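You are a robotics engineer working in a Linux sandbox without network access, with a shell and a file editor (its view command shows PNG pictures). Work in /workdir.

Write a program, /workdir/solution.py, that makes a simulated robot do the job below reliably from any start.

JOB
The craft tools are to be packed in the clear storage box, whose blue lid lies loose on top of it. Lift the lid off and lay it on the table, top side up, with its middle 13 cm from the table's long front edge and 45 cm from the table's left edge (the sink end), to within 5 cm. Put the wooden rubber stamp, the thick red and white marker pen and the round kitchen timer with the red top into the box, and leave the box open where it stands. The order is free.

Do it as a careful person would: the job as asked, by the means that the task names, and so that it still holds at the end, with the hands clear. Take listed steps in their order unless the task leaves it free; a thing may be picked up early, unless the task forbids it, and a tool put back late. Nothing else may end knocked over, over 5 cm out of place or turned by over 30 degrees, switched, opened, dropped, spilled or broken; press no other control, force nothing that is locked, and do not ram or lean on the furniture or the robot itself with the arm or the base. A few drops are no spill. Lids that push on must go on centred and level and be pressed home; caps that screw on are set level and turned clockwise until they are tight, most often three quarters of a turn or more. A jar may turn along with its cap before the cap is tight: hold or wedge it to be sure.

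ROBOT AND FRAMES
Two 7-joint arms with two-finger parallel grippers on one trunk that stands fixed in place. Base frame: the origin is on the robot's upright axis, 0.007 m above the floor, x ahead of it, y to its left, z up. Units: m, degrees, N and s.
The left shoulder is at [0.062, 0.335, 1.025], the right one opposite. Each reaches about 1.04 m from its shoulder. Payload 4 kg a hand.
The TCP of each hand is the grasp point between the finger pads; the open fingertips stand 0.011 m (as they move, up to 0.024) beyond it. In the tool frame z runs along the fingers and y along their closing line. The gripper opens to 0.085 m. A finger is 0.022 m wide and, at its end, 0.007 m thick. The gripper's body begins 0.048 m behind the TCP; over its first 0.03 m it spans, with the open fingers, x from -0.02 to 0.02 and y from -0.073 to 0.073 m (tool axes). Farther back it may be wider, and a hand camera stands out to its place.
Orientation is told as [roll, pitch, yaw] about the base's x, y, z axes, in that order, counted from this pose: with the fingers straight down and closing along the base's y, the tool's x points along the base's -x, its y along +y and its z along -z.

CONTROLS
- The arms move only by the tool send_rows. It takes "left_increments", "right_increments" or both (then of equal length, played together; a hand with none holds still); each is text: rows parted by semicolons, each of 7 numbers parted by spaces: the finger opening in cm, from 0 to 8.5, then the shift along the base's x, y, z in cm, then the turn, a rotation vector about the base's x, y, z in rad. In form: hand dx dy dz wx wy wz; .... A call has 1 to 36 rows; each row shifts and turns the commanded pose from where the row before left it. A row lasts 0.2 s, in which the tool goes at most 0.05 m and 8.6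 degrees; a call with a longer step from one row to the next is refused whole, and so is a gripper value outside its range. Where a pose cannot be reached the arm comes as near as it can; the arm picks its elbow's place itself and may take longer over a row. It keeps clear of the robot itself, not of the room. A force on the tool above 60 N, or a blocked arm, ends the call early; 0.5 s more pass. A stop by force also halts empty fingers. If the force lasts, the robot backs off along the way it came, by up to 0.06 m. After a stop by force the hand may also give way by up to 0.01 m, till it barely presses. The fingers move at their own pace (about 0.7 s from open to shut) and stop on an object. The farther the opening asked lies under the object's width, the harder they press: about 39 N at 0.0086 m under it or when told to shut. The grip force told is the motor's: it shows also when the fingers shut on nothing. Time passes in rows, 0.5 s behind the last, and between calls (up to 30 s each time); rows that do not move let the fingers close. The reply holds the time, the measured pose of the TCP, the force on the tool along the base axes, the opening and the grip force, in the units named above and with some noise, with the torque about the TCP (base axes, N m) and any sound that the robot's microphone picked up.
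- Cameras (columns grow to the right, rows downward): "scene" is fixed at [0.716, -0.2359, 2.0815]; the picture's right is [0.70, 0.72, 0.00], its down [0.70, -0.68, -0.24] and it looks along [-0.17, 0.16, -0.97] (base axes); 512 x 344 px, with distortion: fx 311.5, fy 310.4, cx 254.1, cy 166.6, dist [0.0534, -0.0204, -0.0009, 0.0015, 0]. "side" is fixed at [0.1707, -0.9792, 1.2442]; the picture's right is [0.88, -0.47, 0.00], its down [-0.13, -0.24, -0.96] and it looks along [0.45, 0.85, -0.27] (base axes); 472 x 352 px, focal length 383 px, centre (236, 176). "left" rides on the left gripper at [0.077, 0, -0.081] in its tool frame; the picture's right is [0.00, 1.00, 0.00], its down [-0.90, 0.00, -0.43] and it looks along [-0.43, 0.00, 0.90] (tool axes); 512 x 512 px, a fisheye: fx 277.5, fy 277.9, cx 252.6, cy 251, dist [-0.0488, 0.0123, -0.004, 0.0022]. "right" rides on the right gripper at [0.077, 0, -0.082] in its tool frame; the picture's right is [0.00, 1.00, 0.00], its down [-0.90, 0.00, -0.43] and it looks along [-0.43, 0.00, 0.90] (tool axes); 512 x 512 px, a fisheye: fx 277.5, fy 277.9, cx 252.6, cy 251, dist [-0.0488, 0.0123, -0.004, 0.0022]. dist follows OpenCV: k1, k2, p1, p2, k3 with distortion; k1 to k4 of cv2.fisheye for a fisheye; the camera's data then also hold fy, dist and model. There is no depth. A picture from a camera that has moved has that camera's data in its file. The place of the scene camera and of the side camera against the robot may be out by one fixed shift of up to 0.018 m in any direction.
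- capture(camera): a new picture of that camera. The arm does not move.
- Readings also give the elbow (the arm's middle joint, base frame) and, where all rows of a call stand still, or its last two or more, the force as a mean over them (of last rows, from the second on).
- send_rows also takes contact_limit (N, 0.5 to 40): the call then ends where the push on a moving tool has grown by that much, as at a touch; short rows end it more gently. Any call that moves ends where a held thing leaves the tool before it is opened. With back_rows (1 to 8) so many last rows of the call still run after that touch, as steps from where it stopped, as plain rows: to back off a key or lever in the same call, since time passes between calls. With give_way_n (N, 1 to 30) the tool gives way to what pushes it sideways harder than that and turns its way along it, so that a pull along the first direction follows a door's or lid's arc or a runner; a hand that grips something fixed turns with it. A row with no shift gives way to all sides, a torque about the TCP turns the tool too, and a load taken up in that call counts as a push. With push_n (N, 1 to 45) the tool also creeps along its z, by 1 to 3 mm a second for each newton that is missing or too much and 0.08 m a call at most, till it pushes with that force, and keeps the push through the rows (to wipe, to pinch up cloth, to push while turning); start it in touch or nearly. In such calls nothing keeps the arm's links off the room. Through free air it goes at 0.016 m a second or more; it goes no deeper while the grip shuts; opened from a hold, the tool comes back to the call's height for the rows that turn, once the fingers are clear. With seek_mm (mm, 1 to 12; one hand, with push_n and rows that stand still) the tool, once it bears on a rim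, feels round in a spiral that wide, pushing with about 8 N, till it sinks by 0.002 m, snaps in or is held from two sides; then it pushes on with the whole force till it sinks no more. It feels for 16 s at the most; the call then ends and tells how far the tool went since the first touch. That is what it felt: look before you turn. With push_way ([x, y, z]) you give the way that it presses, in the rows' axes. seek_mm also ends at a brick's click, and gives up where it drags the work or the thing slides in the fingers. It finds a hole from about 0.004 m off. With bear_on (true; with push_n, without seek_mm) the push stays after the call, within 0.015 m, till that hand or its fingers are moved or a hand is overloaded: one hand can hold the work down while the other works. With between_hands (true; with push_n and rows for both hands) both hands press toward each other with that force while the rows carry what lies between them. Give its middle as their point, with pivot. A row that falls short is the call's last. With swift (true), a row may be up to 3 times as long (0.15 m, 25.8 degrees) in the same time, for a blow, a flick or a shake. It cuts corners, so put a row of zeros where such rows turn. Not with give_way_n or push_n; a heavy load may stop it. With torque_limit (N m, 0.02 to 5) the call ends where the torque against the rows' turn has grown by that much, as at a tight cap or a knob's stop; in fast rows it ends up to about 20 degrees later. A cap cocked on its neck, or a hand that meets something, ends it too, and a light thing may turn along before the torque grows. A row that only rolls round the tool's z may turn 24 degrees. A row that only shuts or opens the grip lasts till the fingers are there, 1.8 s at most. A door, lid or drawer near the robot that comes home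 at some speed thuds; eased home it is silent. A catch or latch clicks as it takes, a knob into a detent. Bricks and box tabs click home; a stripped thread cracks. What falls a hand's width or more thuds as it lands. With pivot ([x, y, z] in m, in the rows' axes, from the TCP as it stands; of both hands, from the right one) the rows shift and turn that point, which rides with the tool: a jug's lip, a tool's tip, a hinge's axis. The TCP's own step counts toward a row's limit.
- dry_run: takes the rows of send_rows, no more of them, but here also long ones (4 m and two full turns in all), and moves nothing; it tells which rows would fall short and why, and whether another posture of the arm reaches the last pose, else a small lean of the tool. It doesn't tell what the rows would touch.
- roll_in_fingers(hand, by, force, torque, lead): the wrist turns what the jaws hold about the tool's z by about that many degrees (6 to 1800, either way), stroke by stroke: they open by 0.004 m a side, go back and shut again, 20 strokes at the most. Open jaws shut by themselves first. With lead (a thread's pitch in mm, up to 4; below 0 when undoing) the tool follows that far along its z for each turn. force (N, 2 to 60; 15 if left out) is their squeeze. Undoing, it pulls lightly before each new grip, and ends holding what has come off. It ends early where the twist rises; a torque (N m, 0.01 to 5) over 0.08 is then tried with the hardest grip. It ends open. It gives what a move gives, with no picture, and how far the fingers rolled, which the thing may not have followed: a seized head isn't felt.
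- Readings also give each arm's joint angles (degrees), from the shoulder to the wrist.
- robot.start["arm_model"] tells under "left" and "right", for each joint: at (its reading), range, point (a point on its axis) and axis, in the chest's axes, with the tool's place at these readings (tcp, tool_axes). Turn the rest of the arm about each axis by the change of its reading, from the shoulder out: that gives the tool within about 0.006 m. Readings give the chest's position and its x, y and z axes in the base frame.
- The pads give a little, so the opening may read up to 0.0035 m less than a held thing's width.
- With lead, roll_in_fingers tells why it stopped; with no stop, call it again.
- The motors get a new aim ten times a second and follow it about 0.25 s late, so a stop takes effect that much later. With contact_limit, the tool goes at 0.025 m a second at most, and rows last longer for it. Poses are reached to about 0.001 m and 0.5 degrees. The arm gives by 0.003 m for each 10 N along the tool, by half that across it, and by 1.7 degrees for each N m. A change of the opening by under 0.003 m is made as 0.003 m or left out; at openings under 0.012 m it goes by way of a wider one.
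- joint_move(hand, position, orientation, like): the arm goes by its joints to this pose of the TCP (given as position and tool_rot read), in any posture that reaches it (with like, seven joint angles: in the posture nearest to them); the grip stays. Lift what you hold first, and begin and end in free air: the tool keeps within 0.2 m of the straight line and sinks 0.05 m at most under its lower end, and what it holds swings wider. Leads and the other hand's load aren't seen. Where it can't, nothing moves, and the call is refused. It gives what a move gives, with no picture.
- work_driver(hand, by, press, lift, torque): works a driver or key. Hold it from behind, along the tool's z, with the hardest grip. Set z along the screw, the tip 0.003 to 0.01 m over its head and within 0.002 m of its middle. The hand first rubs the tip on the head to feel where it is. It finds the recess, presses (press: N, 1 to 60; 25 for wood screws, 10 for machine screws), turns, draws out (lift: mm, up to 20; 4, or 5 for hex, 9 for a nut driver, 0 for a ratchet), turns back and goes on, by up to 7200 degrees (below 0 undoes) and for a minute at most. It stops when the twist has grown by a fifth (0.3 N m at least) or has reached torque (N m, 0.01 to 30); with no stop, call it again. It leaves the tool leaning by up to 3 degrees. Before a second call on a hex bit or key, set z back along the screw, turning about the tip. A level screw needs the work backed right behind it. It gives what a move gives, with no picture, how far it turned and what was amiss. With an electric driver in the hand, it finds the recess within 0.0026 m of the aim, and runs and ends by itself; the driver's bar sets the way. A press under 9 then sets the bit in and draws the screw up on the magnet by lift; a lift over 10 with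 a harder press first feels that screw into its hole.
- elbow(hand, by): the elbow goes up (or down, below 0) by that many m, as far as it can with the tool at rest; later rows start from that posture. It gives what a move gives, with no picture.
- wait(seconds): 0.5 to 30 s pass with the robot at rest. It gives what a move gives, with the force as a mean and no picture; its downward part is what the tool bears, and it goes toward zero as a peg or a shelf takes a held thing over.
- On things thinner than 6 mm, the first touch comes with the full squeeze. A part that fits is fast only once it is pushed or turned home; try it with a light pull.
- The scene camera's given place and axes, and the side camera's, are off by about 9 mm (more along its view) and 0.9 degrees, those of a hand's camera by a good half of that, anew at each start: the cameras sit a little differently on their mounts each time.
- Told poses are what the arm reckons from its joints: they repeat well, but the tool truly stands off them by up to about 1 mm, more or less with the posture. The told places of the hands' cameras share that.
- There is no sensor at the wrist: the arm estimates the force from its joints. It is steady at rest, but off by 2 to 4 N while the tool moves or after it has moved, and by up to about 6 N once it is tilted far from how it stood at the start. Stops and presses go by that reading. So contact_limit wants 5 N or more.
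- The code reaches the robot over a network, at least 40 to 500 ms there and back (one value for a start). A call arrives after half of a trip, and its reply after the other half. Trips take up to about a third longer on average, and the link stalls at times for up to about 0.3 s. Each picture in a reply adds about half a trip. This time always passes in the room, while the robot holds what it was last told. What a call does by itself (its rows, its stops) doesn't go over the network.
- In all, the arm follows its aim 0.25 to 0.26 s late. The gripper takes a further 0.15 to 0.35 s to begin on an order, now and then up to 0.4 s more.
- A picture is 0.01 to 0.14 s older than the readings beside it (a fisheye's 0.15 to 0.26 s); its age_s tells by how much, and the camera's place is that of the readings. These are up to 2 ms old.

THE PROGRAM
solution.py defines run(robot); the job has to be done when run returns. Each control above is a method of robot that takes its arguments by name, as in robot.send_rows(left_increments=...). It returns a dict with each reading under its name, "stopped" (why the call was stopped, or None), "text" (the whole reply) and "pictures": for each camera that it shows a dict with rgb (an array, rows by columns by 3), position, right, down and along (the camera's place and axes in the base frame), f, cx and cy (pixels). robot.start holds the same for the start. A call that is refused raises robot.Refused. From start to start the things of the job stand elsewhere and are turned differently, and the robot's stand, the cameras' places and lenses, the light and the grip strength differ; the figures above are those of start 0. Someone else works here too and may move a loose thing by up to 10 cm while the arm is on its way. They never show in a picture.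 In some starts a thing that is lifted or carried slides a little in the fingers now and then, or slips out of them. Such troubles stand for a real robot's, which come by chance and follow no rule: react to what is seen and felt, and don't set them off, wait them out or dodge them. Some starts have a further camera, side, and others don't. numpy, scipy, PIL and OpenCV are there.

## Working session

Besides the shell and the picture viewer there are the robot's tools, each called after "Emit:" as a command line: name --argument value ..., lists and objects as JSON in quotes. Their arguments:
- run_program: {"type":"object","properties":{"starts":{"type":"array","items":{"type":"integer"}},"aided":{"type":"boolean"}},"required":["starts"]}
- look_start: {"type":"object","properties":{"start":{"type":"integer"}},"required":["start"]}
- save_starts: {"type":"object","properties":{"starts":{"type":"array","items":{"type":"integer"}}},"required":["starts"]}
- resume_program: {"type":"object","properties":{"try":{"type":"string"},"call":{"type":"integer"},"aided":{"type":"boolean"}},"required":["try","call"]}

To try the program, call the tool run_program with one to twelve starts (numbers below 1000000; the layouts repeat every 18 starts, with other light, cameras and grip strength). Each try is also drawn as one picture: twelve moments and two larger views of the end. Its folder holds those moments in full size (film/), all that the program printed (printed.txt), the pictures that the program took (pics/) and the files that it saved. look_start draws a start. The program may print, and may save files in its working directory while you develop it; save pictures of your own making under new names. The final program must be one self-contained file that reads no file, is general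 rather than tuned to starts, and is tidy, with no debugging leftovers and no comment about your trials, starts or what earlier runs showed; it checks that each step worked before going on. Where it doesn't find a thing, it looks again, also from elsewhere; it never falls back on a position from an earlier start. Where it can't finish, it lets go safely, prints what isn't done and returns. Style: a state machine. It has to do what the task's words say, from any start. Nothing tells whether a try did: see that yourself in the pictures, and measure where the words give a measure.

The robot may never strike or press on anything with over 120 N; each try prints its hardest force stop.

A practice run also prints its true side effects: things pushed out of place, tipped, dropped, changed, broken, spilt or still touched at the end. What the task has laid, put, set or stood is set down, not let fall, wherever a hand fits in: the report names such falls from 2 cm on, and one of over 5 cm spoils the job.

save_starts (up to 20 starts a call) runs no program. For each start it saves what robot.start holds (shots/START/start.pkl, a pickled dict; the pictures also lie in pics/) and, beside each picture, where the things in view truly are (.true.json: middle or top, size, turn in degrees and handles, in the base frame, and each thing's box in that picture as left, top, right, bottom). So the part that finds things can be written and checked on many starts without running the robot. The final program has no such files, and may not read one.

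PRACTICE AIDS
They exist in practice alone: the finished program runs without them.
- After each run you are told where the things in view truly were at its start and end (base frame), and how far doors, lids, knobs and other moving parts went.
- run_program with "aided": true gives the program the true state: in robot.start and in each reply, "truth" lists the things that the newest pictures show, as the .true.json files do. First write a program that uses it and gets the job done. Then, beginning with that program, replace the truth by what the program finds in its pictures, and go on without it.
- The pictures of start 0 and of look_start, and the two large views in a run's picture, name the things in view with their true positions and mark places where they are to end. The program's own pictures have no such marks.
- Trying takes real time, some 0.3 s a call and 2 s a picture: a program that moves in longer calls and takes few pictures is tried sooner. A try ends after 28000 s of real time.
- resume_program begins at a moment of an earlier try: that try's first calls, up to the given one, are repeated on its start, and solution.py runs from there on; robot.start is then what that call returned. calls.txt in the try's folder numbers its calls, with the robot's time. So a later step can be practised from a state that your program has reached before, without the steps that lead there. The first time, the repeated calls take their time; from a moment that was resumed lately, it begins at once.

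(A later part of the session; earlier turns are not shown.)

```bash
cd /workdir && ls && ls dev src && cat dev/build.sh && cat dev/spy.py && cat dev/hack.py && cat dev/score.py && cat dev/slips.sh
```

```text
dev
pics
runs
shots
solution.py
src
start0
tools_truth.py
dev:
ba.py
build.sh
build_aided.sh
cam.py
data.py
e1.py
e2.py
e3.py
e4.py
e5.py
hack.py
job1.py
k1.py
mk_boxdata.py
mk_liddata.py
mont.py
moved.py
ortho.py
run2.sh
score.py
slip.py
slips.sh
spy.py
stands.py
sum.py
sum_fit.py
t_all.py
t_box2.py
t_box3.py
t_box5.py
t_box6.py
t_box7.py
t_box8.py
t_chg.py
t_chroma.py
t_col.py
t_fit.py
t_fit2.py
t_glob.py
t_goal.py
t_lid.py
t_lid2.py
t_lid3.py
t_lid5.py
t_lid6.py
t_lid7.py
t_lid8.py
t_lid9.py
t_maps.py
t_mount.py
t_mount2.py
t_mount3.py
t_mount4.py
t_moved.py
t_order.py
t_prof.py
t_rand.py
t_rests.py
t_shape.py
t_show.py
t_slots.py
t_spot.py
t_spots.py
t_stand.py
t_tab.py
xlib.py

src:
a_base.py
b_view.py
c2_rr.py
c3_tools.py
c_sizes.py
d2_things.py
d_find.py
e_arm.py
f_plan.py
g_job.py
cd /workdir; cat src/a_base.py src/b_view.py src/c_sizes.py src/c2_rr.py src/c3_tools.py src/d_find.py src/d2_things.py src/e_arm.py src/f_plan.py src/g_job.py "$@" > solution.py
python -c "import solution"; python -m pyflakes solution.py 2>/dev/null; wc -l solution.py


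import pickle,time,traceback
np.set_printoptions(precision=4,suppress=True,linewidth=200)
LINES=[]
def say(*a): LINES.append(' '.join(map(str,a)))
class Spy:
    def __init__(s,r): s.r=r; s.start=r.start; s.Refused=r.Refused; s.read=dict(r.start); s.log=[]; s.tag='start'; s.n=0; s.watch='box lid'
    def __getattr__(s,name):
        def call(**kw):
            s.n+=1; rep=getattr(s.r,name)(**kw); s.read.update(rep)
            if name=='capture':
                c=kw['camera']; s.log.append(dict(tag=s.tag,n=s.n,camera=c,picture=rep['pictures'][c],truth=rep.get('truth'),read={k:v for k,v in s.read.items() if k.startswith(c)})); say('  ',s.n,'capture',c,'#%d'%(len(s.log)-1))
            elif name!='dry_run':
                h=kw.get('hand') or ('left' if 'left_increments' in kw else 'right')
                t={t['name']:t for t in rep.get('truth',[])}.get(s.watch,{})
                say('  ',s.n,h[0],rep['time_s'],rep[h+'_position'],'F',rep[h+'_wrist_force'],rep[h+'_opening'],rep[h+'_grasp_force'],*[t.get(k,'') for k in('centre','yaw','tilt')],(rep['stopped'] or '')[:70],rep.get('heard') or '',*[v for k,v in rep.items() if 'out of reach' in k],np.round(rep[h+'_joint angles']).astype(int) if name=='joint_move' or 'out of reach' in rep['text'] else '')
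            return rep
        return call
def _wrap(name,show):
    f=globals()[name]
    def g(*a,**k):
        t=time.time(); r=f(*a,**k); say('   >',name,show(r),'%.1fs'%(time.time()-t)); return r
    globals()[name]=g
def _th(t): return '%s r%d %s %.2f'%(t.name[:3],[r is t.rest for r in RESTS[t.name]].index(True),t.place.round(3),t.fit)
for _n in('spot_lid','fit_lid','fit_box','fit_table'): _wrap(_n,lambda r:'%s %.2f'%r)
for _n in('find_mount','choose_lid_hold','choose_lid_rest'): _wrap(_n,str)
for _n in('candidates','fallen_candidates'): _wrap(_n,lambda r:[_th(t) for t in sorted(r,key=lambda t:-t.fit)[:3]])
_wrap('choose_take',lambda r:r and 'cost %.2f room %.3f %s'%(r.cost,r.room,r.end.axes[:,2].round(2)))
class SpyJob(Job):
    def step(self,state):
        self.robot.tag=state.__name__; self.robot.watch=self.tool.name if self.lid_laid and self.tool else 'box lid'
        say('STATE',state.__name__,_th(self.tool) if self.tool and 'tool' in state.__name__ and 'find' not in state.__name__ else '',[_th(t) for t in self.packed.values()] if state.__name__=='find_tools' else '')
        n=self.setbacks; nxt=Job.step(self,state)
        if self.setbacks>n: say('SETBACK')
        if state.__name__=='carry_tool' and self.put: say('   put room %.3f cost %.2f'%(self.put.room,self.put.cost))
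        return nxt
def run(robot):
    r=Spy(robot); j=SpyJob(r)
    try: j.run()
    except Exception: print(traceback.format_exc())
    finally:
        open('trace.txt','w').write('\n'.join(LINES)+'\n')
        pickle.dump(dict(log=r.log,start=r.start,mounts=dict(left=j.left.mount,right=j.right.mount),box=j.box,table=j.table,lid=j.lid),open('log.pkl','wb'))


import os
PLAN={0:'slide',1:'dropbox',2:'putback',3:'lidback',4:'lidmoved',5:'toolmoved'}
class HackJob(SpyJob):
    def __init__(self,robot):
        SpyJob.__init__(self,robot); print(os.getcwd()); self.done=set()
        x=robot.start['left_position']; T={t['name']:t for t in robot.start['truth']}; c=T['box lid']['centre']
        self.mode=min(LAYOUTS,key=lambda k:np.hypot(*np.subtract(LAYOUTS[k],c[:2]))); self.mode=PLAN.get(self.mode); print('fault',self.mode)
    def once(self,mode,key=''):
        if self.mode==mode and key not in self.done: self.done.add(key); return True
    def carry_lid(self):
        if self.once('slide'):
            LID_GOAL[1]+=0.08
            try: return Job.carry_lid(self)
            finally: LID_GOAL[1]-=0.08
        if self.once('lidback'):
            def boom(*a,**k): del self.left.lower_along; raise Setback('injected')
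            self.left.lower_along=boom
        return Job.carry_lid(self)
    def push(self,top,way,force=6):
        arm=self.right; touch=leaned_to_reach('right',Pose(top+tip_length(0)*UP,downward(0.0))); back=arm.aim
        arm.set_opening(0); arm.go(leaned_to_reach('right',shifted(touch,0.08*UP)),leaned_to_reach('right',shifted(touch,0.02*UP))); arm.feel_along([shifted(arm.aim,-0.035*UP)],6)
        arm.press_along([shifted(arm.pose,way)],force); arm.go(leaned_to_reach('right',shifted(arm.pose,0.08*UP)),back); arm.set_opening(WIDE_OPEN)
    def reach_lid(self):
        if self.once('lidmoved'): self.push(self.lid[:3]+LID_HEIGHT*UP,np.array([-0.02,0.07,0]))
        return Job.reach_lid(self)
    def reach_tool(self):
        if self.once('toolmoved',self.tool.name):
            k=len(self.done); self.tool=self.loose[self.tool.name]=self.tool._replace(place=self.tool.place+[[0,0,0,0],[0.02,-0.03,0,0.3],[-0.04,-0.05,0,0],[0.0,-0.09,0,0.5]][k])
            self.take=choose_take(self.tool,self.box,self.others(self.tool))
        return Job.reach_tool(self)
    def set_tool_down(self):
        arm=self.right
        if self.once('putback',self.tool.name): raise Setback('injected')
        if self.once('dropbox',self.tool.name):
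            arm.set_opening(WIDE_OPEN); arm.set_opening(0); raise Setback('injected drop')
        return Job.set_tool_down(self)
SpyJob0=SpyJob
def run(robot):
    r=Spy(robot); j=HackJob(r)
    try: j.run()
    except Exception: print(traceback.format_exc())
    finally:
        open('trace.txt','w').write('\n'.join(LINES)+'\n')
        pickle.dump(dict(log=r.log,start=r.start,mounts=dict(left=j.left.mount,right=j.right.mount),box=j.box,table=j.table,lid=j.lid),open('log.pkl','wb'))
LAYOUTS= {0: [0.617, 0.035], 1: [0.53, -0.122], 2: [0.595, 0.05], 3: [0.607, 0.02], 4: [0.631, 0.019], 5: [0.568, 0.038], 6: [0.618, -0.053], 7: [0.627, 0.022], 8: [0.576, -0.054], 9: [0.605, 0.057], 10: [0.578, 0.078], 11: [0.6, 0.156], 12: [0.606, 0.105], 13: [0.565, -0.078], 14: [0.682, 0.158], 15: [0.441, 0.1], 16: [0.61, 0.105], 17: [0.584, -0.024]}
exec(open('dev/data.py').read())
import re
for f in sorted(glob.glob('runs/%s_*/log.pkl'%sys.argv[1])):
    d=load(f); T=d['log'][-1]['T']; leaf=T.get('wooden table leaf'); tr=open(f.replace('log.pkl','trace.txt')).read()
    c=leaf.get('top') or leaf.get('centre'); goal=np.r_[c[:2],0]+yawed((leaf['yaw']+90)*DEG)@[-0.02,0.38,0]
    box=place_of(T['storage box']); fits=lambda n:[float(x) for x in re.findall(r'> %s .*\] (-?\d\.\d\d) '%n,tr)]
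    close=[float(x) for x in re.findall(r'STATE grip_tool .*\] (\d\.\d\d)',tr)]; far=[float(x) for x in re.findall(r'STATE reach_tool .*\] (\d\.\d\d)',tr)]
    last=re.findall(r"\] (\d\.\d\d)'",re.findall(r'STATE find_tools.*',tr)[-1])
    F=max(np.linalg.norm(eval(x)) for x in re.findall(r'F (\[[^]]*\])',tr))
    print('%-16s'%f.split('/')[1],'lid %2.0f'%(1000*np.linalg.norm(goal[:2]-T['box lid']['centre'][:2])),'in',[int(in_box(box,np.array(T[n]['centre']))) for n in RESTS],'patch %.2f lid %.2f box %.2f tab %.2f'%tuple(min(fits(n)) for n in('spot_lid','fit_lid','fit_box','fit_table')),'far %.2f close %.2f packed %s F %.0f'%(min(far),min(close),min(last),F),'sb',tr.count('SETBACK'))
for d in runs/$1_*; do grep -v "STATE\|  > \|capture" $d/trace.txt | grep -B1 "left the tool" | grep -v "^--" | sed "s/^ */${d#runs/*_start}: /; s/(right hand).*the tool[^\[]*//; s/F \[[^]]*\]//" | cut -c1-150; done
```

```bash
cd /workdir && wc -l src/*.py && cat src/g_job.py
```

```text
  199 src/a_base.py
  215 src/b_view.py
   15 src/c2_rr.py
   74 src/c3_tools.py
   25 src/c_sizes.py
  116 src/d2_things.py
   96 src/d_find.py
  187 src/e_arm.py
  229 src/f_plan.py
  402 src/g_job.py
 1558 total
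# ------------------------------------------------------- the state machine

# Places of a hand's camera: in the base frame, from the lid on the box, from the foot of the box.
PARKING = {"left": (0.42, 0.36, 1.35), "right": (0.42, -0.36, 1.35)}
LID_LOOKOUTS = {"right": [(-0.17, -0.25, 0.31), (0.02, -0.48, 0.22)],
                "left": [(-0.17, 0.22, 0.31), (0.04, 0.42, 0.26),
                         (-0.10, 0.70, 0.26), (-0.20, 0.0, 0.31)]}
TOOL_LOOKOUTS = [(-0.08, -0.10, 0.52), (-0.02, -0.32, 0.45), (0.0, -0.56, 0.42)]
SIDESTEPS = [(0, 0, 0), (0.05, -0.04, 0.02), (-0.04, 0.05, 0.02), (0.10, 0.04, 0)]

LEAST_FIT = {"patch": 0.55, "lid": 0.3, "box": 0.16, "table": 0.18,
             "tool from afar": 0.2, "tool": 0.26}
MOST_SETBACKS, MOST_VAIN_LOOKS, MOST_STEPS = 24, 5, 200


class Job:
    """Each state is a method that does one step, checks it and returns the next state.

    The lid:    find_lid, survey, reach_lid, draw_lid, grip_lid, carry_lid, leave_lid, check_lid
    Each tool:  find_tools, choose_tool, reach_tool, grip_tool, carry_tool, set_tool_down
    Setbacks:   recover, then find_lid (with slide_lid for a lid on the table) or find_tools
    """

    def __init__(self, robot):
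        self.robot = robot
        self.left, self.right = Arm(robot, "left"), Arm(robot, "right")
        self.lid = self.box = self.table = None
        self.lid_views, self.lid_grip, self.lid_laid = [], None, False
        self.loose, self.packed, self.doubted = {}, {}, []
        self.handled, self.over_box = set(), set()
        self.tool = self.take = self.put = self.first_views = None
        self.setbacks = self.vain_looks = 0

    def work(self):
        """Goes from state to state till the job is done; frees the hands if it has to give up."""
        state = self.find_lid
        for _ in range(MOST_STEPS):
            state = self.step(state)
            if state is None:
                return
            if self.setbacks > MOST_SETBACKS or self.vain_looks > MOST_VAIN_LOOKS:
                break
        self.step(self.recover)

    def step(self, state):
        """Runs one state; a setback leads to recover."""
        try:
            return state()
        except (Setback, self.robot.Refused) as setback:
            print("Setback in %s: %s" % (state.__name__, setback))
            self.setbacks += 1
            self.vain_looks += state in (self.find_lid, self.survey, self.slide_lid,
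                                         self.find_tools, self.choose_tool)
            return self.recover

    def report(self):
        undone = [] if self.lid_laid else ["the lid does not lie at its place"]
        undone += ["the %s was not set down in the box" % name for name in RESTS
                   if name not in self.packed]
        print("Not done: %s." % "; ".join(undone) if undone else "The job is done.")

    def lookout(self, arm, eye):
        """The pose for a look from about there; it changes with every look in vain."""
        return viewpoint(arm.hand, np.add(eye, SIDESTEPS[self.vain_looks % len(SIDESTEPS)]))

    def tour(self, arm, eyes):
        """Takes a picture from about each of these places."""
        arm.swing_to(self.lookout(arm, eyes[0]))
        shots = [arm.shot()]
        for eye in eyes[1:]:
            arm.go(self.lookout(arm, eye), slack=0.15)
            shots.append(arm.shot())
        return shots

    def park(self, arm):
        arm.swing_to(self.lookout(arm, PARKING[arm.hand]))

    def recover(self):
        """Frees the hand that was at work, and takes up the job by looking again."""
        if self.lid_laid:
            from_middle = to_local(self.box, self.right.pose.point)
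            if self.tool and rectangle_distance(from_middle, *BOX_HALF, BOX_CORNER) < 0.05:
                self.over_box.add(self.tool.name)
            self.right.withdraw(RELEASE_GAP)
            return self.find_tools
        self.left.withdraw(GRIP_GAP)
        self.park(self.right)
        self.park(self.left)
        return self.find_lid

    # ---- the lid

    def find_lid(self):
        """Spots the lid from afar, on the box or on the table."""
        views = [View(self.robot.capture(camera="scene")["pictures"]["scene"])]
        if self.setbacks:
            views += [self.left.look(), self.right.look()]
        heights = [USUAL_TABLE_HEIGHT + BOX_HEIGHT]
        if self.table is not None:
            heights = [self.table[2], self.table[2] + BOX_HEIGHT]
        places = grid(np.arange(0.3, 0.9, 0.02), np.arange(-0.5, 0.8, 0.02), heights,
                      spread(84 * DEG, 12 * DEG))
        self.lid, fit = max((spot_lid(view, places) for view in views), key=lambda spot: spot[1])
        require_fit(fit, "patch", "the lid")
        return self.survey if self.lid[2] == heights[-1] else self.slide_lid

    def survey(self):
        """Measures the cameras' mounts, the lid, the box and the table from several sides."""
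        views = []
        for arm in (self.right, self.left):
            shots = self.tour(arm, self.lid[:3] + LID_LOOKOUTS[arm.hand])
            arm.mount = find_mount(shots[:3])
            views += [hand_view(shot, arm.mount) for shot in shots]
        self.lid_views = sorted(views, key=lambda view: abs(view.eye[1] - self.lid[1]))[:3]
        lid, fit = fit_lid(self.lid_views, self.lid)
        require_fit(fit, "lid", "the lid")
        box, fit = fit_box([view.without(solid=lid_solid(lid)) for view in self.lid_views],
                           lid - [0, 0, BOX_HEIGHT, 0])
        require_fit(fit, "box", "the box")
        both = np.vstack([lid_solid(lid), box_solid(box)])
        table, fit = fit_table([view.without(solid=both) for view in views], box)
        require_fit(fit, "table", "the table's edges")
        self.lid, self.box, self.table = lid, box, table
        return self.reach_lid

    def reach_lid(self):
        """Brings the left hand before the lid's near end and measures the lid from there."""
        arm, views = self.left, []
        self.lid_grip = choose_lid_hold(self.lid)
        arm.swing_to(Pose(np.array([0.45, 0.06, self.lid[2] + 0.18]), level(0)), wrist_back=True)
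        for room in (0, 0.005, 0.01, 0.02, 0.03, 0.04, 0.05):
            before = roomy_lid_hold(self.lid, *self.lid_grip, -0.02, 25 * DEG, room)
            way = way_round_shoulder(arm.aim, shifted(before, 0.1 * UP), 4)
            way += [shifted(before, 0.07 * UP), before]
            if arm.can_follow(way):
                break
        arm.empty_way = [arm.aim] + way
        for stretch in (way[:-1], way[-1:]):
            arm.follow(stretch, GENTLE_STEP)
            views.append(arm.look())
            lid, fit = fit_lid(views, self.lid, 0.1, 0)
            require(fit > LEAST_FIT["lid"] and np.linalg.norm((lid - self.lid)[:3]) < 0.015,
                    "the lid is not where it was")
        self.lid = fit_lid(views + self.lid_views, self.lid, 0.012, 0.009)[0]
        self.box[2] = self.table[2] = self.lid[2] - BOX_HEIGHT
        return self.draw_lid

    def draw_lid(self):
        """Draws the lid out as far as the lower finger needs to get under it."""
        arm = self.left
        overhang = LID_HALF[0] - BOX_HALF[0] + to_local(self.lid, self.box[:3])[0]
        lack = finger_depth(self.lid_grip[1]) + 0.008 - overhang
        if lack > 0.002:
            drawn = np.r_[to_base(self.lid, [-lack, 0, 0]), self.lid[3]]
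            pinch = roomy_lid_hold(drawn, *self.lid_grip, 0.002)
            arm.follow([moved_along(pinch, drawn, self.lid)], 0.012)
            arm.set_opening(0)
            require(arm.holding, "the fingers missed the lid's edge")
            arm.follow([pinch], 0.008)
            arm.empty_way[-3:] = [moved_along(pose, self.lid, drawn) for pose in arm.empty_way[-3:]]
            self.lid = drawn
            arm.set_opening(LID_OPENING)
        return self.grip_lid

    def grip_lid(self):
        """Slides the open fingers over the lid's edge and shuts them."""
        arm = self.left
        depths = np.linspace(0.003, full_depth(self.lid_grip[1]), 3)
        way = [roomy_lid_hold(self.lid, *self.lid_grip, depth) for depth in depths]
        arm.empty_way += way
        for stretch in (way[:1], way[1:]):
            arm.follow(stretch, 0.01)
        arm.set_opening(0)
        require(arm.holding and arm.opening < LID_HEIGHT + 0.01, "the fingers missed the lid")
        return self.carry_lid

    def carry_lid(self):
        """Lifts the lid, takes it round the box and lowers it on to the table."""
        arm, hold = self.left, self.left.aim
        rest = choose_lid_rest(self.table, self.box, self.lid, hold)
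        end = shifted(moved_along(hold, self.lid, rest), -LID_RAISE * UP)
        clear = shifted(hold, [max(0.05 - wrist_of(hold)[0], 0), 0,
                               lid_sag(self.lid_grip[1]) + 0.035])
        beside = shifted(end, [0, 0.035, 0.21])
        lift = [hold, shifted(hold, 0.05 * UP), clear]
        across = way_round_shoulder(clear, raised(beside, clear.point[2]))
        down = [beside, shifted(end, 0.14 * UP), shifted(end, 0.04 * UP), end]
        arm.load_way = lift + across + down
        arm.follow(lift, 0.012)
        arm.follow(across + down[:2], 0.03, 5 * DEG)
        arm.follow(down[2:3], 0.01)
        require(arm.holding, "the lid slipped out of the hand")
        arm.lower_along([end], 0.015, force=10)
        self.lid = rest
        return self.leave_lid

    def leave_lid(self):
        """Lets go of the lid on the table and backs away to where the camera sees all of it."""
        arm, back = self.left, backed_off(self.left.aim)
        aside = shifted(back, [0, 0.08, 0.08])
        heading = np.arctan2(aside.axes[1, 2], aside.axes[0, 2])
        above = Pose(aside.point + 0.21 * UP, level(heading, 45 * DEG))
        arm.empty_way, arm.load_way = [arm.aim, back, aside, above], []
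        arm.set_opening(LID_OPENING)
        arm.follow([back], 0.015)
        arm.follow([aside, above])
        return self.check_lid

    def measure_lid(self):
        """Fits the lid on the table anew; returns the way from its middle to the goal."""
        self.lid, fit = fit_lid([self.left.look()], self.lid, 0.1, 0)
        require_fit(fit, "lid", "the lid on the table")
        return to_base(self.table, LID_GOAL) - self.lid[:3]

    def check_lid(self):
        """Sees that the lid lies at its place: once it is laid, and again at the end."""
        self.lid_laid = False
        require(np.linalg.norm(self.measure_lid()) < LID_SLACK, "the lid lies off its place")
        self.lid_laid, self.vain_looks = True, 0
        return None if len(self.packed) == len(RESTS) else self.find_tools

    def slide_lid(self):
        """Slides a lid that lies on the table to its place, under the shut fingertips."""
        arm = self.left
        arm.go(self.lookout(arm, self.lid[:3] + [-0.03, 0, 0.48]), slack=0.1)
        way = self.measure_lid()
        if np.linalg.norm(way) >= LID_SLACK:
            top = self.lid[:3] + (LID_HEIGHT + tip_length(0)) * UP
            touch = leaned_to_reach("left", Pose(top, downward(0.0)))
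            above = leaned_to_reach("left", raised(touch, self.table[2] + TRAVEL_HEIGHT))
            arm.set_opening(0)
            arm.go(above, shifted(touch, 0.02 * UP))
            require(arm.feel_along([shifted(touch, -0.015 * UP)]), "the fingers missed the lid")
            arm.press_along([shifted(arm.pose, way + [0, 0.015, 0])])
            arm.go(shifted(arm.pose, 0.05 * UP), leaned_to_reach("left", shifted(above, way)))
            arm.set_opening(WIDE_OPEN)
            self.lid[:3] += way
            arm.go(self.lookout(arm, self.lid[:3] + [-0.03, 0.1, 0.48]))
        return self.check_lid

    # ---- the tools

    def table_points(self, front, back):
        """Points of the table to the right of the box, between two distances from its edge."""
        box_y = to_local(self.table, self.box[:3])[1]
        points = to_base(self.table, grid(np.arange(front, back, 0.006),
                                          np.arange(front - TABLE_LENGTH, box_y, 0.006), [0]))
        return points[~in_box(self.box, points)]

    def of_table(self, view):
        bare = self.table_points(0.02, BARE_DEPTH - 0.02)
        return view.without(solid=box_solid(self.box)).against(bare)

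    def of_box(self, view):
        return view.against(floor_points(self.box))

    def boxed(self, thing):
        return in_box(self.box, thing.place[:3])

    def others(self, thing):
        return [other for other in [*self.loose.values(), *self.packed.values()]
                if other.name != thing.name]

    def credit(self, thing):
        """A fit, lessened where another tool lies or where a closer look showed nothing."""
        rivals = self.others(thing) + [other for other in self.doubted if other.name == thing.name]
        off_table = to_local(self.table, thing.place[:3])[0] < -0.01
        return thing.fit - 0.12 * (off_table + sum(thing.overlaps(other) for other in rivals))

    def sightings(self, name, views):
        """Where a tool may be: as it was left or, once things were upset, as it has fallen."""
        outside = [self.of_table(view) for view in views[1:]]
        depth = BARE_DEPTH + 0.02 + 0.1 * min(self.vain_looks, 2)
        things = candidates(outside, name, self.table_points(-0.03, depth))
        if self.handled - set(self.packed) or self.vain_looks:
            things += fallen_candidates(outside, name, self.table_points(-0.01, 2 * BARE_DEPTH))
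        things = [thing for thing in things if not self.boxed(thing)]
        if name in self.over_box:
            inside = fallen_candidates([self.of_box(views[0])], name, floor_points(self.box))
            things += filter(self.boxed, inside)
        return things

    def find_tools(self):
        """Looks over the box and the table for the tools that are still to be packed."""
        missing = [name for name in RESTS if name not in self.packed]
        if not missing:
            self.park(self.right)
            return self.check_lid
        shots = self.tour(self.right, self.box[:3] + TOOL_LOOKOUTS)
        views = [hand_view(shot, self.right.mount) for shot in shots]
        box, fit = fit_box(views[:2], self.box)
        require_fit(fit, "box", "the box")
        self.box, self.loose, self.first_views = box, {}, self.first_views or views
        views = [view.since(first, box[2] + 0.01) for view, first in zip(views, self.first_views)]
        for name in missing:
            best = max(self.sightings(name, views), key=self.credit, default=None)
            if best and self.credit(best) > LEAST_FIT["tool from afar"] - 0.02 * self.vain_looks:
                self.loose[name] = best
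        require(self.loose, "the %s could not be made out" % " and the ".join(missing))
        return self.choose_tool

    def choose_tool(self):
        """Picks the tool nearest to the box that leaves the hand enough room, or the roomiest."""
        plans = []
        for tool in sorted(self.loose.values(), key=lambda tool: -tool.place[1]):
            take = choose_take(tool, self.box, self.others(tool))
            plans += [(tool, take)] if take and take.room > -0.006 else []
            if take and take.room > 0.012:
                break
        require(plans, "the hand cannot get at the " + " or the ".join(self.loose))
        self.tool, self.take = max(plans, key=lambda plan: plan[1].room)
        return self.reach_tool

    def reach_tool(self):
        """Comes down over the tool and measures it from there."""
        arm, tool, take = self.right, self.tool, self.take
        arm.swing_to(take.high)
        views = [arm.look()]
        arm.empty_way = way_through("right", [take.high, take.near])
        arm.follow(arm.empty_way[1:])
        views = list(map(self.of_box if self.boxed(tool) else self.of_table, views + [arm.look()]))
        rests = RESTS[tool.name] if self.setbacks else [tool.rest]
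        seen = fit_thing(views, tool.name, tool.place[:3], 0.025, rests)
        if seen.fit < LEAST_FIT["tool"]:
            self.doubted.append(tool)
            raise Setback("the %s is not where it seemed to be" % tool.name)
        change = np.r_[(seen.place - tool.place)[:3], wrap(seen.place[3] - tool.place[3], np.pi)]
        self.tool = self.loose[tool.name] = seen
        if seen.rest is not tool.rest or np.linalg.norm(change * [1, 1, 1, 0.06]) > 0.02:
            arm.go(take.high)
            return self.choose_tool
        end, near = (moved_along(pose, tool.place, tool.place + change)
                     for pose in (take.end, take.near))
        self.take = take._replace(end=end, near=leaned_to_reach("right", near))
        return self.grip_tool

    def grip_tool(self):
        """Feels its way down round the tool and shuts the fingers on it."""
        arm, tool, take = self.right, self.tool, self.take
        self.handled.add(tool.name)
        arm.empty_way[-1:] = [take.near, take.end]
        arm.asked_opening = min(tool.rest.width + GRIP_GAP, WIDE_OPEN)
        arm.follow([take.near])
        if arm.feel_along([take.end]):
            require(arm.gap_to(take.end) < 0.01, "the fingers struck on something")
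            arm.follow([shifted(arm.aim, 0.006 * UP)])
        arm.set_opening(0)
        require(abs(arm.opening - tool.rest.width + 0.002) < 0.008,
                "the fingers missed the %s" % tool.name)
        self.vain_looks = 0
        return self.carry_tool

    def ways_to_box(self, hold):
        """The low and the high part of the way from the grip to above the tool's place."""
        tool, take, put = self.tool, self.take, self.put
        if self.boxed(tool):
            return [hold, take.near], way_through("right", [take.near, take.high, put.high])
        lifts = [CLUTTER_HEIGHT]
        if to_local(self.table, tool.balls()[:, :3])[:, 0].max() < BARE_DEPTH:
            lifts.append(tool.rest.balls[:, 2:].sum(1).max() - tool.rest.tip_height + 0.01)
        return plan_carry(tool, hold, put, self.box, self.others(tool), lifts)

    def carry_tool(self):
        """Takes the tool low over the table to the box, and up over the rim."""
        arm, tool, hold = self.right, self.tool, self.right.aim
        self.put = plan_put(tool, hold, self.box, self.others(tool))
        require(self.put, "the box is out of reach")
        low, over = self.ways_to_box(hold)
        arm.load_way = low + over
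        for way, step in ((low, GENTLE_STEP), (over, FULL_STEP)):
            arm.follow(way[1:], step)
            require(arm.holding, "the %s slipped out of the hand" % tool.name)
        self.tool = tool.carried(hold, self.put.end)
        return self.set_tool_down

    def set_tool_down(self):
        """Lowers the tool into the box till it bears, lets go, and sees that it stayed there."""
        arm, tool, put = self.right, self.tool, self.put
        down = way_through("right", [put.high, put.near, put.end])
        arm.load_way += down[1:]
        arm.lower_along(down + [shifted(put.end, -BOX_FILLING * UP)], BOX_FILLING + LONGEST_SLIDE)
        arm.empty_way, arm.load_way = down, []
        arm.set_opening(max(arm.opening, tool.rest.width) + RELEASE_GAP)
        arm.follow([put.near], GENTLE_STEP)
        view = self.of_box(arm.look())
        arm.go(put.high)
        arm.set_opening(WIDE_OPEN)
        seen = fit_thing([view], tool.name, tool.place[:3], 0.04, RESTS[tool.name])
        require(seen.fit > LEAST_FIT["tool from afar"],
                "the %s is not where it was set down" % tool.name)
        self.packed[tool.name] = seen
        return self.find_tools


def require_fit(fit, kind, what):
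    require(fit > LEAST_FIT[kind], "%s could not be made out" % what)


def run(robot):
    job = Job(robot)
    job.work()
    job.report()
```

```bash
cd /workdir && sed -i 's/try: j.run()/try: j.work(); j.report()/' dev/spy.py dev/hack.py && grep -n "j.work" dev/*.py && bash dev/build.sh dev/spy.py
```

```text
dev/hack.py:42:    try: j.work(); j.report()
dev/spy.py:40:    try: j.work(); j.report()
1602 solution.py
```

Emit:
run_program --starts '[90006,90008]' --aided true

```text
start 90006: the program ran to its end; ended at 287 s after 102 calls; force stops 0; side effects: none; picture: runs/030_start90006/film.png
truly, at the start (base frame, m): box lid middle [0.618, -0.053, 1.037], turned 174.0 degrees; kitchen timer middle [0.664, -0.611, 0.8], turned -91.0 degrees; storage box middle [0.598, -0.051, 0.904], turned 84.0 degrees; rubber stamp middle [0.544, -0.33, 0.822], turned 155.0 degrees; marker pen middle [0.537, -0.541, 0.792], turned -172.0 degrees; plywood blank middle [0.607, -0.044, 0.817], turned 87.0 degrees; plywood blank middle [0.602, -0.051, 0.805], turned 84.0 degrees
truly, at the end (base frame, m): box lid middle [0.635, 0.397, 0.795], turned 161.0 degrees; wooden table leaf top [0.647, 0.018, 0.783], turned -94.0 degrees; kitchen timer middle [0.59, -0.136, 0.84], turned 9.0 degrees; storage box middle [0.598, -0.051, 0.904], turned 84.0 degrees; rubber stamp middle [0.579, 0.046, 0.862], turned 175.0 degrees; marker pen middle [0.599, -0.045, 0.832], turned -152.0 degrees
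truly, parts that move: dial turns from 0 (shut) to 355 (open) degrees: 0 at the start, 0 to 0 on the way, 0 at the end
The job is done.

start 90008: the program ran to its end; ended at 288 s after 103 calls; force stops 0; side effects: none; picture: runs/030_start90008/film.png
truly, at the start (base frame, m): box lid middle [0.576, -0.054, 1.036], turned 167.0 degrees; kitchen timer middle [0.56, -0.437, 0.8], turned 158.0 degrees; storage box middle [0.556, -0.05, 0.904], turned 77.0 degrees; rubber stamp middle [0.458, -0.577, 0.822], turned 135.0 degrees; marker pen middle [0.45, -0.354, 0.792], turned -99.0 degrees; plywood blank middle [0.566, -0.044, 0.817], turned 80.0 degrees; plywood blank middle [0.56, -0.051, 0.805], turned 77.0 degrees; plywood blank middle [0.555, -0.057, 0.793], turned 74.0 degrees
truly, at the end (base frame, m): box lid middle [0.57, 0.409, 0.795], turned 159.0 degrees; wooden table leaf top [0.575, 0.024, 0.783], turned -94.0 degrees; kitchen timer middle [0.581, -0.148, 0.84], turned 121.0 degrees; storage box middle [0.556, -0.05, 0.904], turned 77.0 degrees; rubber stamp middle [0.525, 0.032, 0.862], turned 97.0 degrees; marker pen middle [0.557, -0.051, 0.832], turned 60.0 degrees
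truly, parts that move: dial turns from 0 (shut) to 355 (open) degrees: 0 at the start, 0 to 0 on the way, 0 at the end
The job is done.
```

Emit:
run_program --starts '[90007,90009,90010,90011,90012,90013,90014,90015,90016,90017,1815,1808]' --aided true

```text
start 90007: the program ran to its end; ended at 283 s after 100 calls; force stops 0; side effects: none; picture: runs/031_start90007/film.png
truly, at the start (base frame, m): box lid middle [0.627, 0.022, 1.028], turned 1.0 degrees; kitchen timer middle [0.728, -0.337, 0.791], turned 90.0 degrees; storage box middle [0.647, 0.023, 0.895], turned -89.0 degrees; rubber stamp middle [0.552, -0.519, 0.813], turned 89.0 degrees; marker pen middle [0.64, -0.44, 0.783], turned 6.0 degrees
truly, at the end (base frame, m): box lid middle [0.581, 0.467, 0.786], turned -13.0 degrees; wooden table leaf top [0.626, 0.092, 0.774], turned -89.0 degrees; kitchen timer middle [0.62, -0.036, 0.831], turned 90.0 degrees; storage box middle [0.647, 0.023, 0.895], turned -89.0 degrees; rubber stamp middle [0.693, 0.023, 0.853], turned -111.0 degrees; marker pen middle [0.645, 0.079, 0.823], turned 26.0 degrees
truly, parts that move: dial turns from 0 (shut) to 355 (open) degrees: 0 at the start, 0 to 0 on the way, 0 at the end
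The job is done.

start 90009: the program ran to its end; ended at 285 s after 99 calls; force stops 0; side effects: none; picture: runs/031_start90009/film.png
truly, at the start (base frame, m): box lid middle [0.605, 0.057, 1.025], turned 5.0 degrees; kitchen timer middle [0.663, -0.211, 0.788], turned 107.0 degrees; storage box middle [0.625, 0.059, 0.892], turned -85.0 degrees; rubber stamp middle [0.764, -0.267, 0.81], turned 145.0 degrees; marker pen middle [0.758, -0.578, 0.78], turned 92.0 degrees
truly, at the end (base frame, m): box lid middle [0.531, 0.49, 0.783], turned -11.0 degrees; wooden table leaf top [0.598, 0.126, 0.771], turned -85.0 degrees; kitchen timer middle [0.601, -0.017, 0.828], turned -137.0 degrees; storage box middle [0.625, 0.059, 0.892], turned -85.0 degrees; rubber stamp middle [0.598, 0.127, 0.85], turned 162.0 degrees; marker pen middle [0.674, 0.062, 0.82], turned 91.0 degrees
truly, parts that move: dial turns from 0 (shut) to 355 (open) degrees: 0 at the start, 0 to 0.1 on the way, 0.1 at the end
The job is done.

start 90010: the program ran to its end; ended at 286 s after 99 calls; force stops 0; side effects: none; picture: runs/031_start90010/film.png
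truly, at the start (base frame, m): box lid middle [0.578, 0.078, 1.033], turned 11.0 degrees; kitchen timer middle [0.692, -0.19, 0.797], turned 9.0 degrees; storage box middle [0.598, 0.081, 0.901], turned -79.0 degrees; rubber stamp middle [0.719, -0.423, 0.819], turned 179.0 degrees; marker pen middle [0.724, -0.337, 0.789], turned 156.0 degrees
truly, at the end (base frame, m): box lid middle [0.551, 0.481, 0.791], turned -12.0 degrees; wooden table leaf top [0.601, 0.082, 0.78], turned -87.0 degrees; kitchen timer middle [0.586, -0.009, 0.837], turned 107.0 degrees; storage box middle [0.598, 0.081, 0.901], turned -79.0 degrees; rubber stamp middle [0.539, 0.159, 0.859], turned -140.0 degrees; marker pen middle [0.613, 0.087, 0.829], turned 136.0 degrees
truly, parts that move: dial turns from 0 (shut) to 355 (open) degrees: 0 at the start, 0 to 0.1 on the way, 0.1 at the end
The job is done.

start 90011: the program ran to its end; ended at 332 s after 103 calls; force stops 0; side effects: none; picture: runs/031_start90011/film.png
truly, at the start (base frame, m): box lid middle [0.6, 0.157, 1.038], turned -172.0 degrees; kitchen timer middle [0.676, -0.104, 0.801], turned 62.0 degrees; storage box middle [0.58, 0.154, 0.905], turned 98.0 degrees; rubber stamp middle [0.516, -0.104, 0.823], turned 147.0 degrees; marker pen middle [0.507, -0.49, 0.793], turned -71.0 degrees
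truly, at the end (base frame, m): box lid middle [0.522, 0.545, 0.796], turned 174.0 degrees; wooden table leaf top [0.579, 0.146, 0.784], turned -87.0 degrees; kitchen timer middle [0.565, 0.059, 0.841], turned 162.0 degrees; storage box middle [0.58, 0.154, 0.905], turned 98.0 degrees; rubber stamp middle [0.537, 0.218, 0.863], turned 152.0 degrees; marker pen middle [0.581, 0.152, 0.833], turned -12.0 degrees
truly, parts that move: dial turns from 0 (shut) to 355 (open) degrees: 0 at the start, 0 to 0.1 on the way, 0.1 at the end
The job is done.

start 90012: the program ran to its end; ended at 293 s after 103 calls; force stops 0; side effects: none; picture: runs/031_start90012/film.png
truly, at the start (base frame, m): box lid middle [0.606, 0.105, 1.035], turned 175.0 degrees; wooden table leaf top [0.586, 0.15, 0.781], turned -86.0 degrees; kitchen timer middle [0.667, -0.453, 0.799], turned 94.0 degrees; storage box middle [0.586, 0.107, 0.902], turned 85.0 degrees; rubber stamp middle [0.72, -0.21, 0.82], turned 11.0 degrees; marker pen middle [0.742, -0.374, 0.79], turned -91.0 degrees
truly, at the end (base frame, m): box lid middle [0.536, 0.529, 0.793], turned 164.0 degrees; wooden table leaf top [0.586, 0.15, 0.781], turned -86.0 degrees; kitchen timer middle [0.592, 0.016, 0.838], turned -166.0 degrees; storage box middle [0.586, 0.107, 0.902], turned 85.0 degrees; rubber stamp middle [0.578, 0.182, 0.86], turned 31.0 degrees; marker pen middle [0.584, 0.09, 0.83], turned 28.0 degrees
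truly, parts that move: dial turns from 0 (shut) to 355 (open) degrees: 0 at the start, 0 to 0 on the way, 0 at the end
The job is done.

start 90013: the program ran to its end; ended at 311 s after 99 calls; force stops 0; side effects: none; picture: runs/031_start90013/film.png
truly, at the start (base frame, m): box lid middle [0.565, -0.078, 1.036], turned -6.0 degrees; kitchen timer middle [0.61, -0.394, 0.799], turned -92.0 degrees; storage box middle [0.585, -0.08, 0.903], turned -96.0 degrees; rubber stamp middle [0.634, -0.501, 0.821], turned 96.0 degrees; marker pen middle [0.53, -0.376, 0.791], turned -114.0 degrees
truly, at the end (base frame, m): box lid middle [0.588, 0.378, 0.794], turned -23.0 degrees; wooden table leaf top [0.573, -0.009, 0.782], turned -96.0 degrees; kitchen timer middle [0.549, -0.138, 0.839], turned -27.0 degrees; storage box middle [0.585, -0.08, 0.903], turned -96.0 degrees; rubber stamp middle [0.638, 0.002, 0.861], turned 135.0 degrees; marker pen middle [0.589, -0.038, 0.831], turned -54.0 degrees
truly, parts that move: dial turns from 0 (shut) to 355 (open) degrees: 0 at the start, 0 to 0 on the way, 0 at the end
The job is done.

start 90014: the program ran to its end; ended at 333 s after 120 calls; force stops 0; side effects: none; picture: runs/031_start90014/film.png
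truly, at the start (base frame, m): box lid middle [0.682, 0.157, 1.032], turned 179.0 degrees; wooden table leaf top [0.648, 0.136, 0.779], turned -88.0 degrees; kitchen timer middle [0.679, -0.239, 0.796], turned -14.0 degrees; storage box middle [0.662, 0.158, 0.9], turned 89.0 degrees; rubber stamp middle [0.546, -0.25, 0.818], turned -113.0 degrees; marker pen middle [0.571, -0.43, 0.788], turned -8.0 degrees
truly, at the end (base frame, m): box lid middle [0.595, 0.535, 0.79], turned 169.0 degrees; wooden table leaf top [0.648, 0.136, 0.779], turned -88.0 degrees; kitchen timer middle [0.647, 0.085, 0.836], turned 26.0 degrees; storage box middle [0.663, 0.158, 0.9], turned 89.0 degrees; rubber stamp middle [0.681, 0.233, 0.858], turned -73.0 degrees; marker pen middle [0.624, 0.205, 0.827], turned 110.0 degrees
truly, parts that move: dial turns from 0 (shut) to 355 (open) degrees: 0 at the start, 0 to 0.2 on the way, 0.2 at the end
Setback in carry_tool: the right hand lost what it held
The job is done.

start 90015: the program ran to its end; ended at 341 s after 118 calls; force stops 0; side effects: none; picture: runs/031_start90015/film.png
truly, at the start (base frame, m): box lid middle [0.541, 0.108, 1.023], turned 4.0 degrees; kitchen timer middle [0.709, -0.391, 0.787], turned -110.0 degrees; storage box middle [0.561, 0.11, 0.891], turned -86.0 degrees; rubber stamp middle [0.705, -0.156, 0.809], turned 78.0 degrees; marker pen middle [0.512, -0.363, 0.779], turned -91.0 degrees; plywood blank middle [0.553, 0.101, 0.804], turned -83.0 degrees
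truly, at the end (base frame, m): box lid middle [0.49, 0.543, 0.781], turned -7.0 degrees; wooden table leaf top [0.564, 0.162, 0.77], turned -85.0 degrees; kitchen timer middle [0.61, 0.025, 0.827], turned 45.0 degrees; storage box middle [0.561, 0.11, 0.891], turned -86.0 degrees; rubber stamp middle [0.526, 0.172, 0.849], turned 76.0 degrees; marker pen middle [0.564, 0.067, 0.819], turned 49.0 degrees
truly, parts that move: dial turns from 0 (shut) to 355 (open) degrees: 0 at the start, 0 to 0.1 on the way, 0.1 at the end
Setback in carry_tool: the right hand lost what it held
The job is done.

start 90016: the program ran to its end; ended at 498 s after 136 calls; force stops 0; side effects: none; picture: runs/031_start90016/film.png
truly, at the start (base frame, m): box lid middle [0.61, 0.105, 1.041], turned 7.0 degrees; kitchen timer middle [0.731, -0.139, 0.805], turned -9.0 degrees; storage box middle [0.63, 0.108, 0.908], turned -83.0 degrees; rubber stamp middle [0.517, -0.171, 0.826], turned 78.0 degrees; marker pen middle [0.748, -0.298, 0.796], turned 69.0 degrees
truly, at the end (base frame, m): box lid middle [0.519, 0.556, 0.799], turned -3.0 degrees; wooden table leaf top [0.602, 0.175, 0.787], turned -83.0 degrees; kitchen timer middle [0.645, 0.015, 0.845], turned -177.0 degrees; storage box middle [0.63, 0.108, 0.908], turned -83.0 degrees; rubber stamp middle [0.623, 0.179, 0.866], turned 117.0 degrees; marker pen middle [0.633, 0.091, 0.836], turned -31.0 degrees
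truly, parts that move: dial turns from 0 (shut) to 355 (open) degrees: 0 at the start, 0 to 0.9 on the way, 0.8 at the end
Setback in carry_tool: the right hand lost what it held
Setback in carry_tool: the right hand lost what it held
The job is done.

start 90017: the program ran to its end; ended at 318 s after 103 calls; force stops 0; side effects: none; picture: runs/031_start90017/film.png
truly, at the start (base frame, m): box lid middle [0.481, 0.074, 1.04], turned -176.0 degrees; kitchen timer middle [0.477, -0.395, 0.804], turned 106.0 degrees; storage box middle [0.461, 0.072, 0.907], turned 94.0 degrees; rubber stamp middle [0.47, -0.308, 0.825], turned 45.0 degrees; marker pen middle [0.588, -0.463, 0.795], turned 40.0 degrees; plywood blank middle [0.469, 0.081, 0.82], turned 97.0 degrees; plywood blank middle [0.465, 0.073, 0.808], turned 94.0 degrees; plywood blank middle [0.462, 0.064, 0.796], turned 91.0 degrees
truly, at the end (base frame, m): box lid middle [0.452, 0.535, 0.798], turned 162.0 degrees; wooden table leaf top [0.487, 0.162, 0.786], turned -89.0 degrees; kitchen timer middle [0.435, 0.014, 0.844], turned 146.0 degrees; storage box middle [0.461, 0.072, 0.907], turned 94.0 degrees; rubber stamp middle [0.442, 0.149, 0.865], turned -14.0 degrees; marker pen middle [0.507, 0.092, 0.835], turned 80.0 degrees
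truly, parts that move: dial turns from 0 (shut) to 355 (open) degrees: 0 at the start, 0 to 0.7 on the way, 0.7 at the end
The job is done.

start 1815: the program ran to its end; ended at 356 s after 118 calls; force stops 0; side effects: none; picture: runs/031_start1815/film.png
truly, at the start (base frame, m): box lid middle [0.441, 0.1, 1.041], turned 4.0 degrees; kitchen timer middle [0.61, -0.399, 0.804], turned -110.0 degrees; storage box middle [0.461, 0.101, 0.908], turned -86.0 degrees; rubber stamp middle [0.605, -0.165, 0.826], turned 78.0 degrees; marker pen middle [0.413, -0.371, 0.796], turned -91.0 degrees; plywood blank middle [0.454, 0.093, 0.821], turned -83.0 degrees; plywood blank middle [0.457, 0.101, 0.809], turned -86.0 degrees; plywood blank middle [0.461, 0.109, 0.797], turned -89.0 degrees
truly, at the end (base frame, m): box lid middle [0.41, 0.533, 0.799], turned -22.0 degrees; wooden table leaf top [0.464, 0.154, 0.787], turned -85.0 degrees; kitchen timer middle [0.513, 0.018, 0.844], turned 66.0 degrees; storage box middle [0.461, 0.101, 0.908], turned -86.0 degrees; rubber stamp middle [0.427, 0.18, 0.866], turned 78.0 degrees; marker pen middle [0.466, 0.075, 0.836], turned 48.0 degrees
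truly, parts that move: dial turns from 0 (shut) to 355 (open) degrees: 0 at the start, 0 to 0.4 on the way, 0.4 at the end
Setback in carry_tool: the right hand lost what it held
The job is done.

start 1808: the program ran to its end; ended at 324 s after 103 calls; force stops 0; side effects: none; picture: runs/031_start1808/film.png
truly, at the start (base frame, m): box lid middle [0.576, -0.054, 1.033], turned 167.0 degrees; kitchen timer middle [0.56, -0.437, 0.797], turned 158.0 degrees; storage box middle [0.556, -0.05, 0.901], turned 77.0 degrees; rubber stamp middle [0.458, -0.577, 0.819], turned 135.0 degrees; marker pen middle [0.45, -0.354, 0.789], turned -99.0 degrees; plywood blank middle [0.566, -0.044, 0.814], turned 80.0 degrees; plywood blank middle [0.56, -0.051, 0.802], turned 77.0 degrees; plywood blank middle [0.555, -0.057, 0.79], turned 74.0 degrees
truly, at the end (base frame, m): box lid middle [0.569, 0.423, 0.792], turned 162.0 degrees; wooden table leaf top [0.575, 0.024, 0.78], turned -94.0 degrees; kitchen timer middle [0.582, -0.143, 0.837], turned 118.0 degrees; storage box middle [0.556, -0.05, 0.901], turned 77.0 degrees; rubber stamp middle [0.543, 0.031, 0.859], turned 55.0 degrees; marker pen middle [0.558, -0.046, 0.829], turned 60.0 degrees
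truly, parts that move: dial turns from 0 (shut) to 355 (open) degrees: 0 at the start, 0 to 0 on the way, 0 at the end
The job is done.
```

```bash
cd /workdir && python dev/score.py 030; python dev/score.py 031; bash dev/slips.sh 031
```

```text
030_start90006   lid 19 in [1, 1, 1] patch 0.97 lid 0.61 box 0.49 tab 0.48 far 0.28 close 0.34 packed 0.41 F 7 sb 0
030_start90008   lid 12 in [1, 1, 1] patch 0.87 lid 0.63 box 0.54 tab 0.57 far 0.35 close 0.48 packed 0.55 F 7 sb 0
031_start1808    lid 22 in [1, 1, 1] patch 0.95 lid 0.58 box 0.32 tab 0.45 far 0.34 close 0.41 packed 0.50 F 5 sb 0
031_start1815    lid  2 in [1, 1, 1] patch 0.92 lid 0.48 box 0.48 tab 0.74 far 0.39 close 0.43 packed 0.47 F 5 sb 1
031_start90007   lid 19 in [1, 1, 1] patch 0.87 lid 0.61 box 0.41 tab 0.32 far 0.41 close 0.47 packed 0.41 F 7 sb 0
031_start90009   lid 19 in [1, 1, 1] patch 0.91 lid 0.61 box 0.53 tab 0.46 far 0.54 close 0.50 packed 0.52 F 8 sb 0
031_start90010   lid 23 in [1, 1, 1] patch 0.94 lid 0.60 box 0.49 tab 0.51 far 0.46 close 0.51 packed 0.57 F 8 sb 0
031_start90011   lid 27 in [1, 1, 1] patch 0.99 lid 0.57 box 0.40 tab 0.63 far 0.51 close 0.52 packed 0.51 F 6 sb 0
031_start90012   lid  4 in [1, 1, 1] patch 0.99 lid 0.53 box 0.44 tab 0.51 far 0.33 close 0.48 packed 0.53 F 7 sb 0
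031_start90013   lid  8 in [1, 1, 1] patch 0.95 lid 0.60 box 0.47 tab 0.44 far 0.47 close 0.60 packed 0.45 F 7 sb 0
031_start90014   lid 28 in [1, 1, 1] patch 0.98 lid 0.54 box 0.40 tab 0.48 far 0.30 close 0.40 packed 0.47 F 7 sb 1
031_start90015   lid 21 in [1, 1, 1] patch 0.99 lid 0.49 box 0.39 tab 0.51 far 0.36 close 0.35 packed 0.51 F 4 sb 1
031_start90016   lid 18 in [1, 1, 1] patch 0.98 lid 0.57 box 0.47 tab 0.36 far 0.43 close 0.49 packed 0.42 F 8 sb 2
031_start90017   lid 11 in [1, 1, 1] patch 0.96 lid 0.62 box 0.44 tab 0.46 far 0.45 close 0.50 packed 0.41 F 10 sb 0
1815: 88 r 253.3 [0.6119, -0.3996, 0.8135]  0.0612 26.3 [0.61, -0.399, 0.804] -110.0 0   
1815: 89 r 256.4 [0.6063, -0.3939, 0.8904]  0.0 4.1 [0.621, -0.401, 0.804] -99.0 0 stopped in row 5 
90014: 91 r 241.5 [0.561, -0.4253, 0.8084]  0.0168 38.9 [0.571, -0.431, 0.788] -8.0 1   
90014: 92 r 245.3 [0.6127, -0.2885, 0.837]  0.0 26.6 [0.609, -0.325, 0.787] -9.0 18 stopped in row 12 
90015: 88 r 244.2 [0.7106, -0.3908, 0.7965]  0.0619 34.7 [0.709, -0.391, 0.787] -111.0 0   
90015: 89 r 247.2 [0.702, -0.383, 0.8723]  0.0 25.4 [0.709, -0.391, 0.787] -112.0 0 stopped in row 5 
90016: 44 r 148.3 [0.7314, -0.1406, 0.8127]  0.062 20.4 [0.731, -0.139, 0.805] -9.0 0   
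90016: 45 r 151.6 [0.727, -0.1549, 0.8886]  0.0124 0.0 [0.728, -0.14, 0.805] -9.0 0 stopped in row 6 
90016: 62 r 227.0 [0.7283, -0.1422, 0.8116]  0.062 20.7 [0.728, -0.14, 0.805] -9.0 0   
90016: 63 r 230.2 [0.7271, -0.1468, 0.8882]  0.0 17.1 [0.728, -0.141, 0.805] -13.0 0 stopped in row 5 
```

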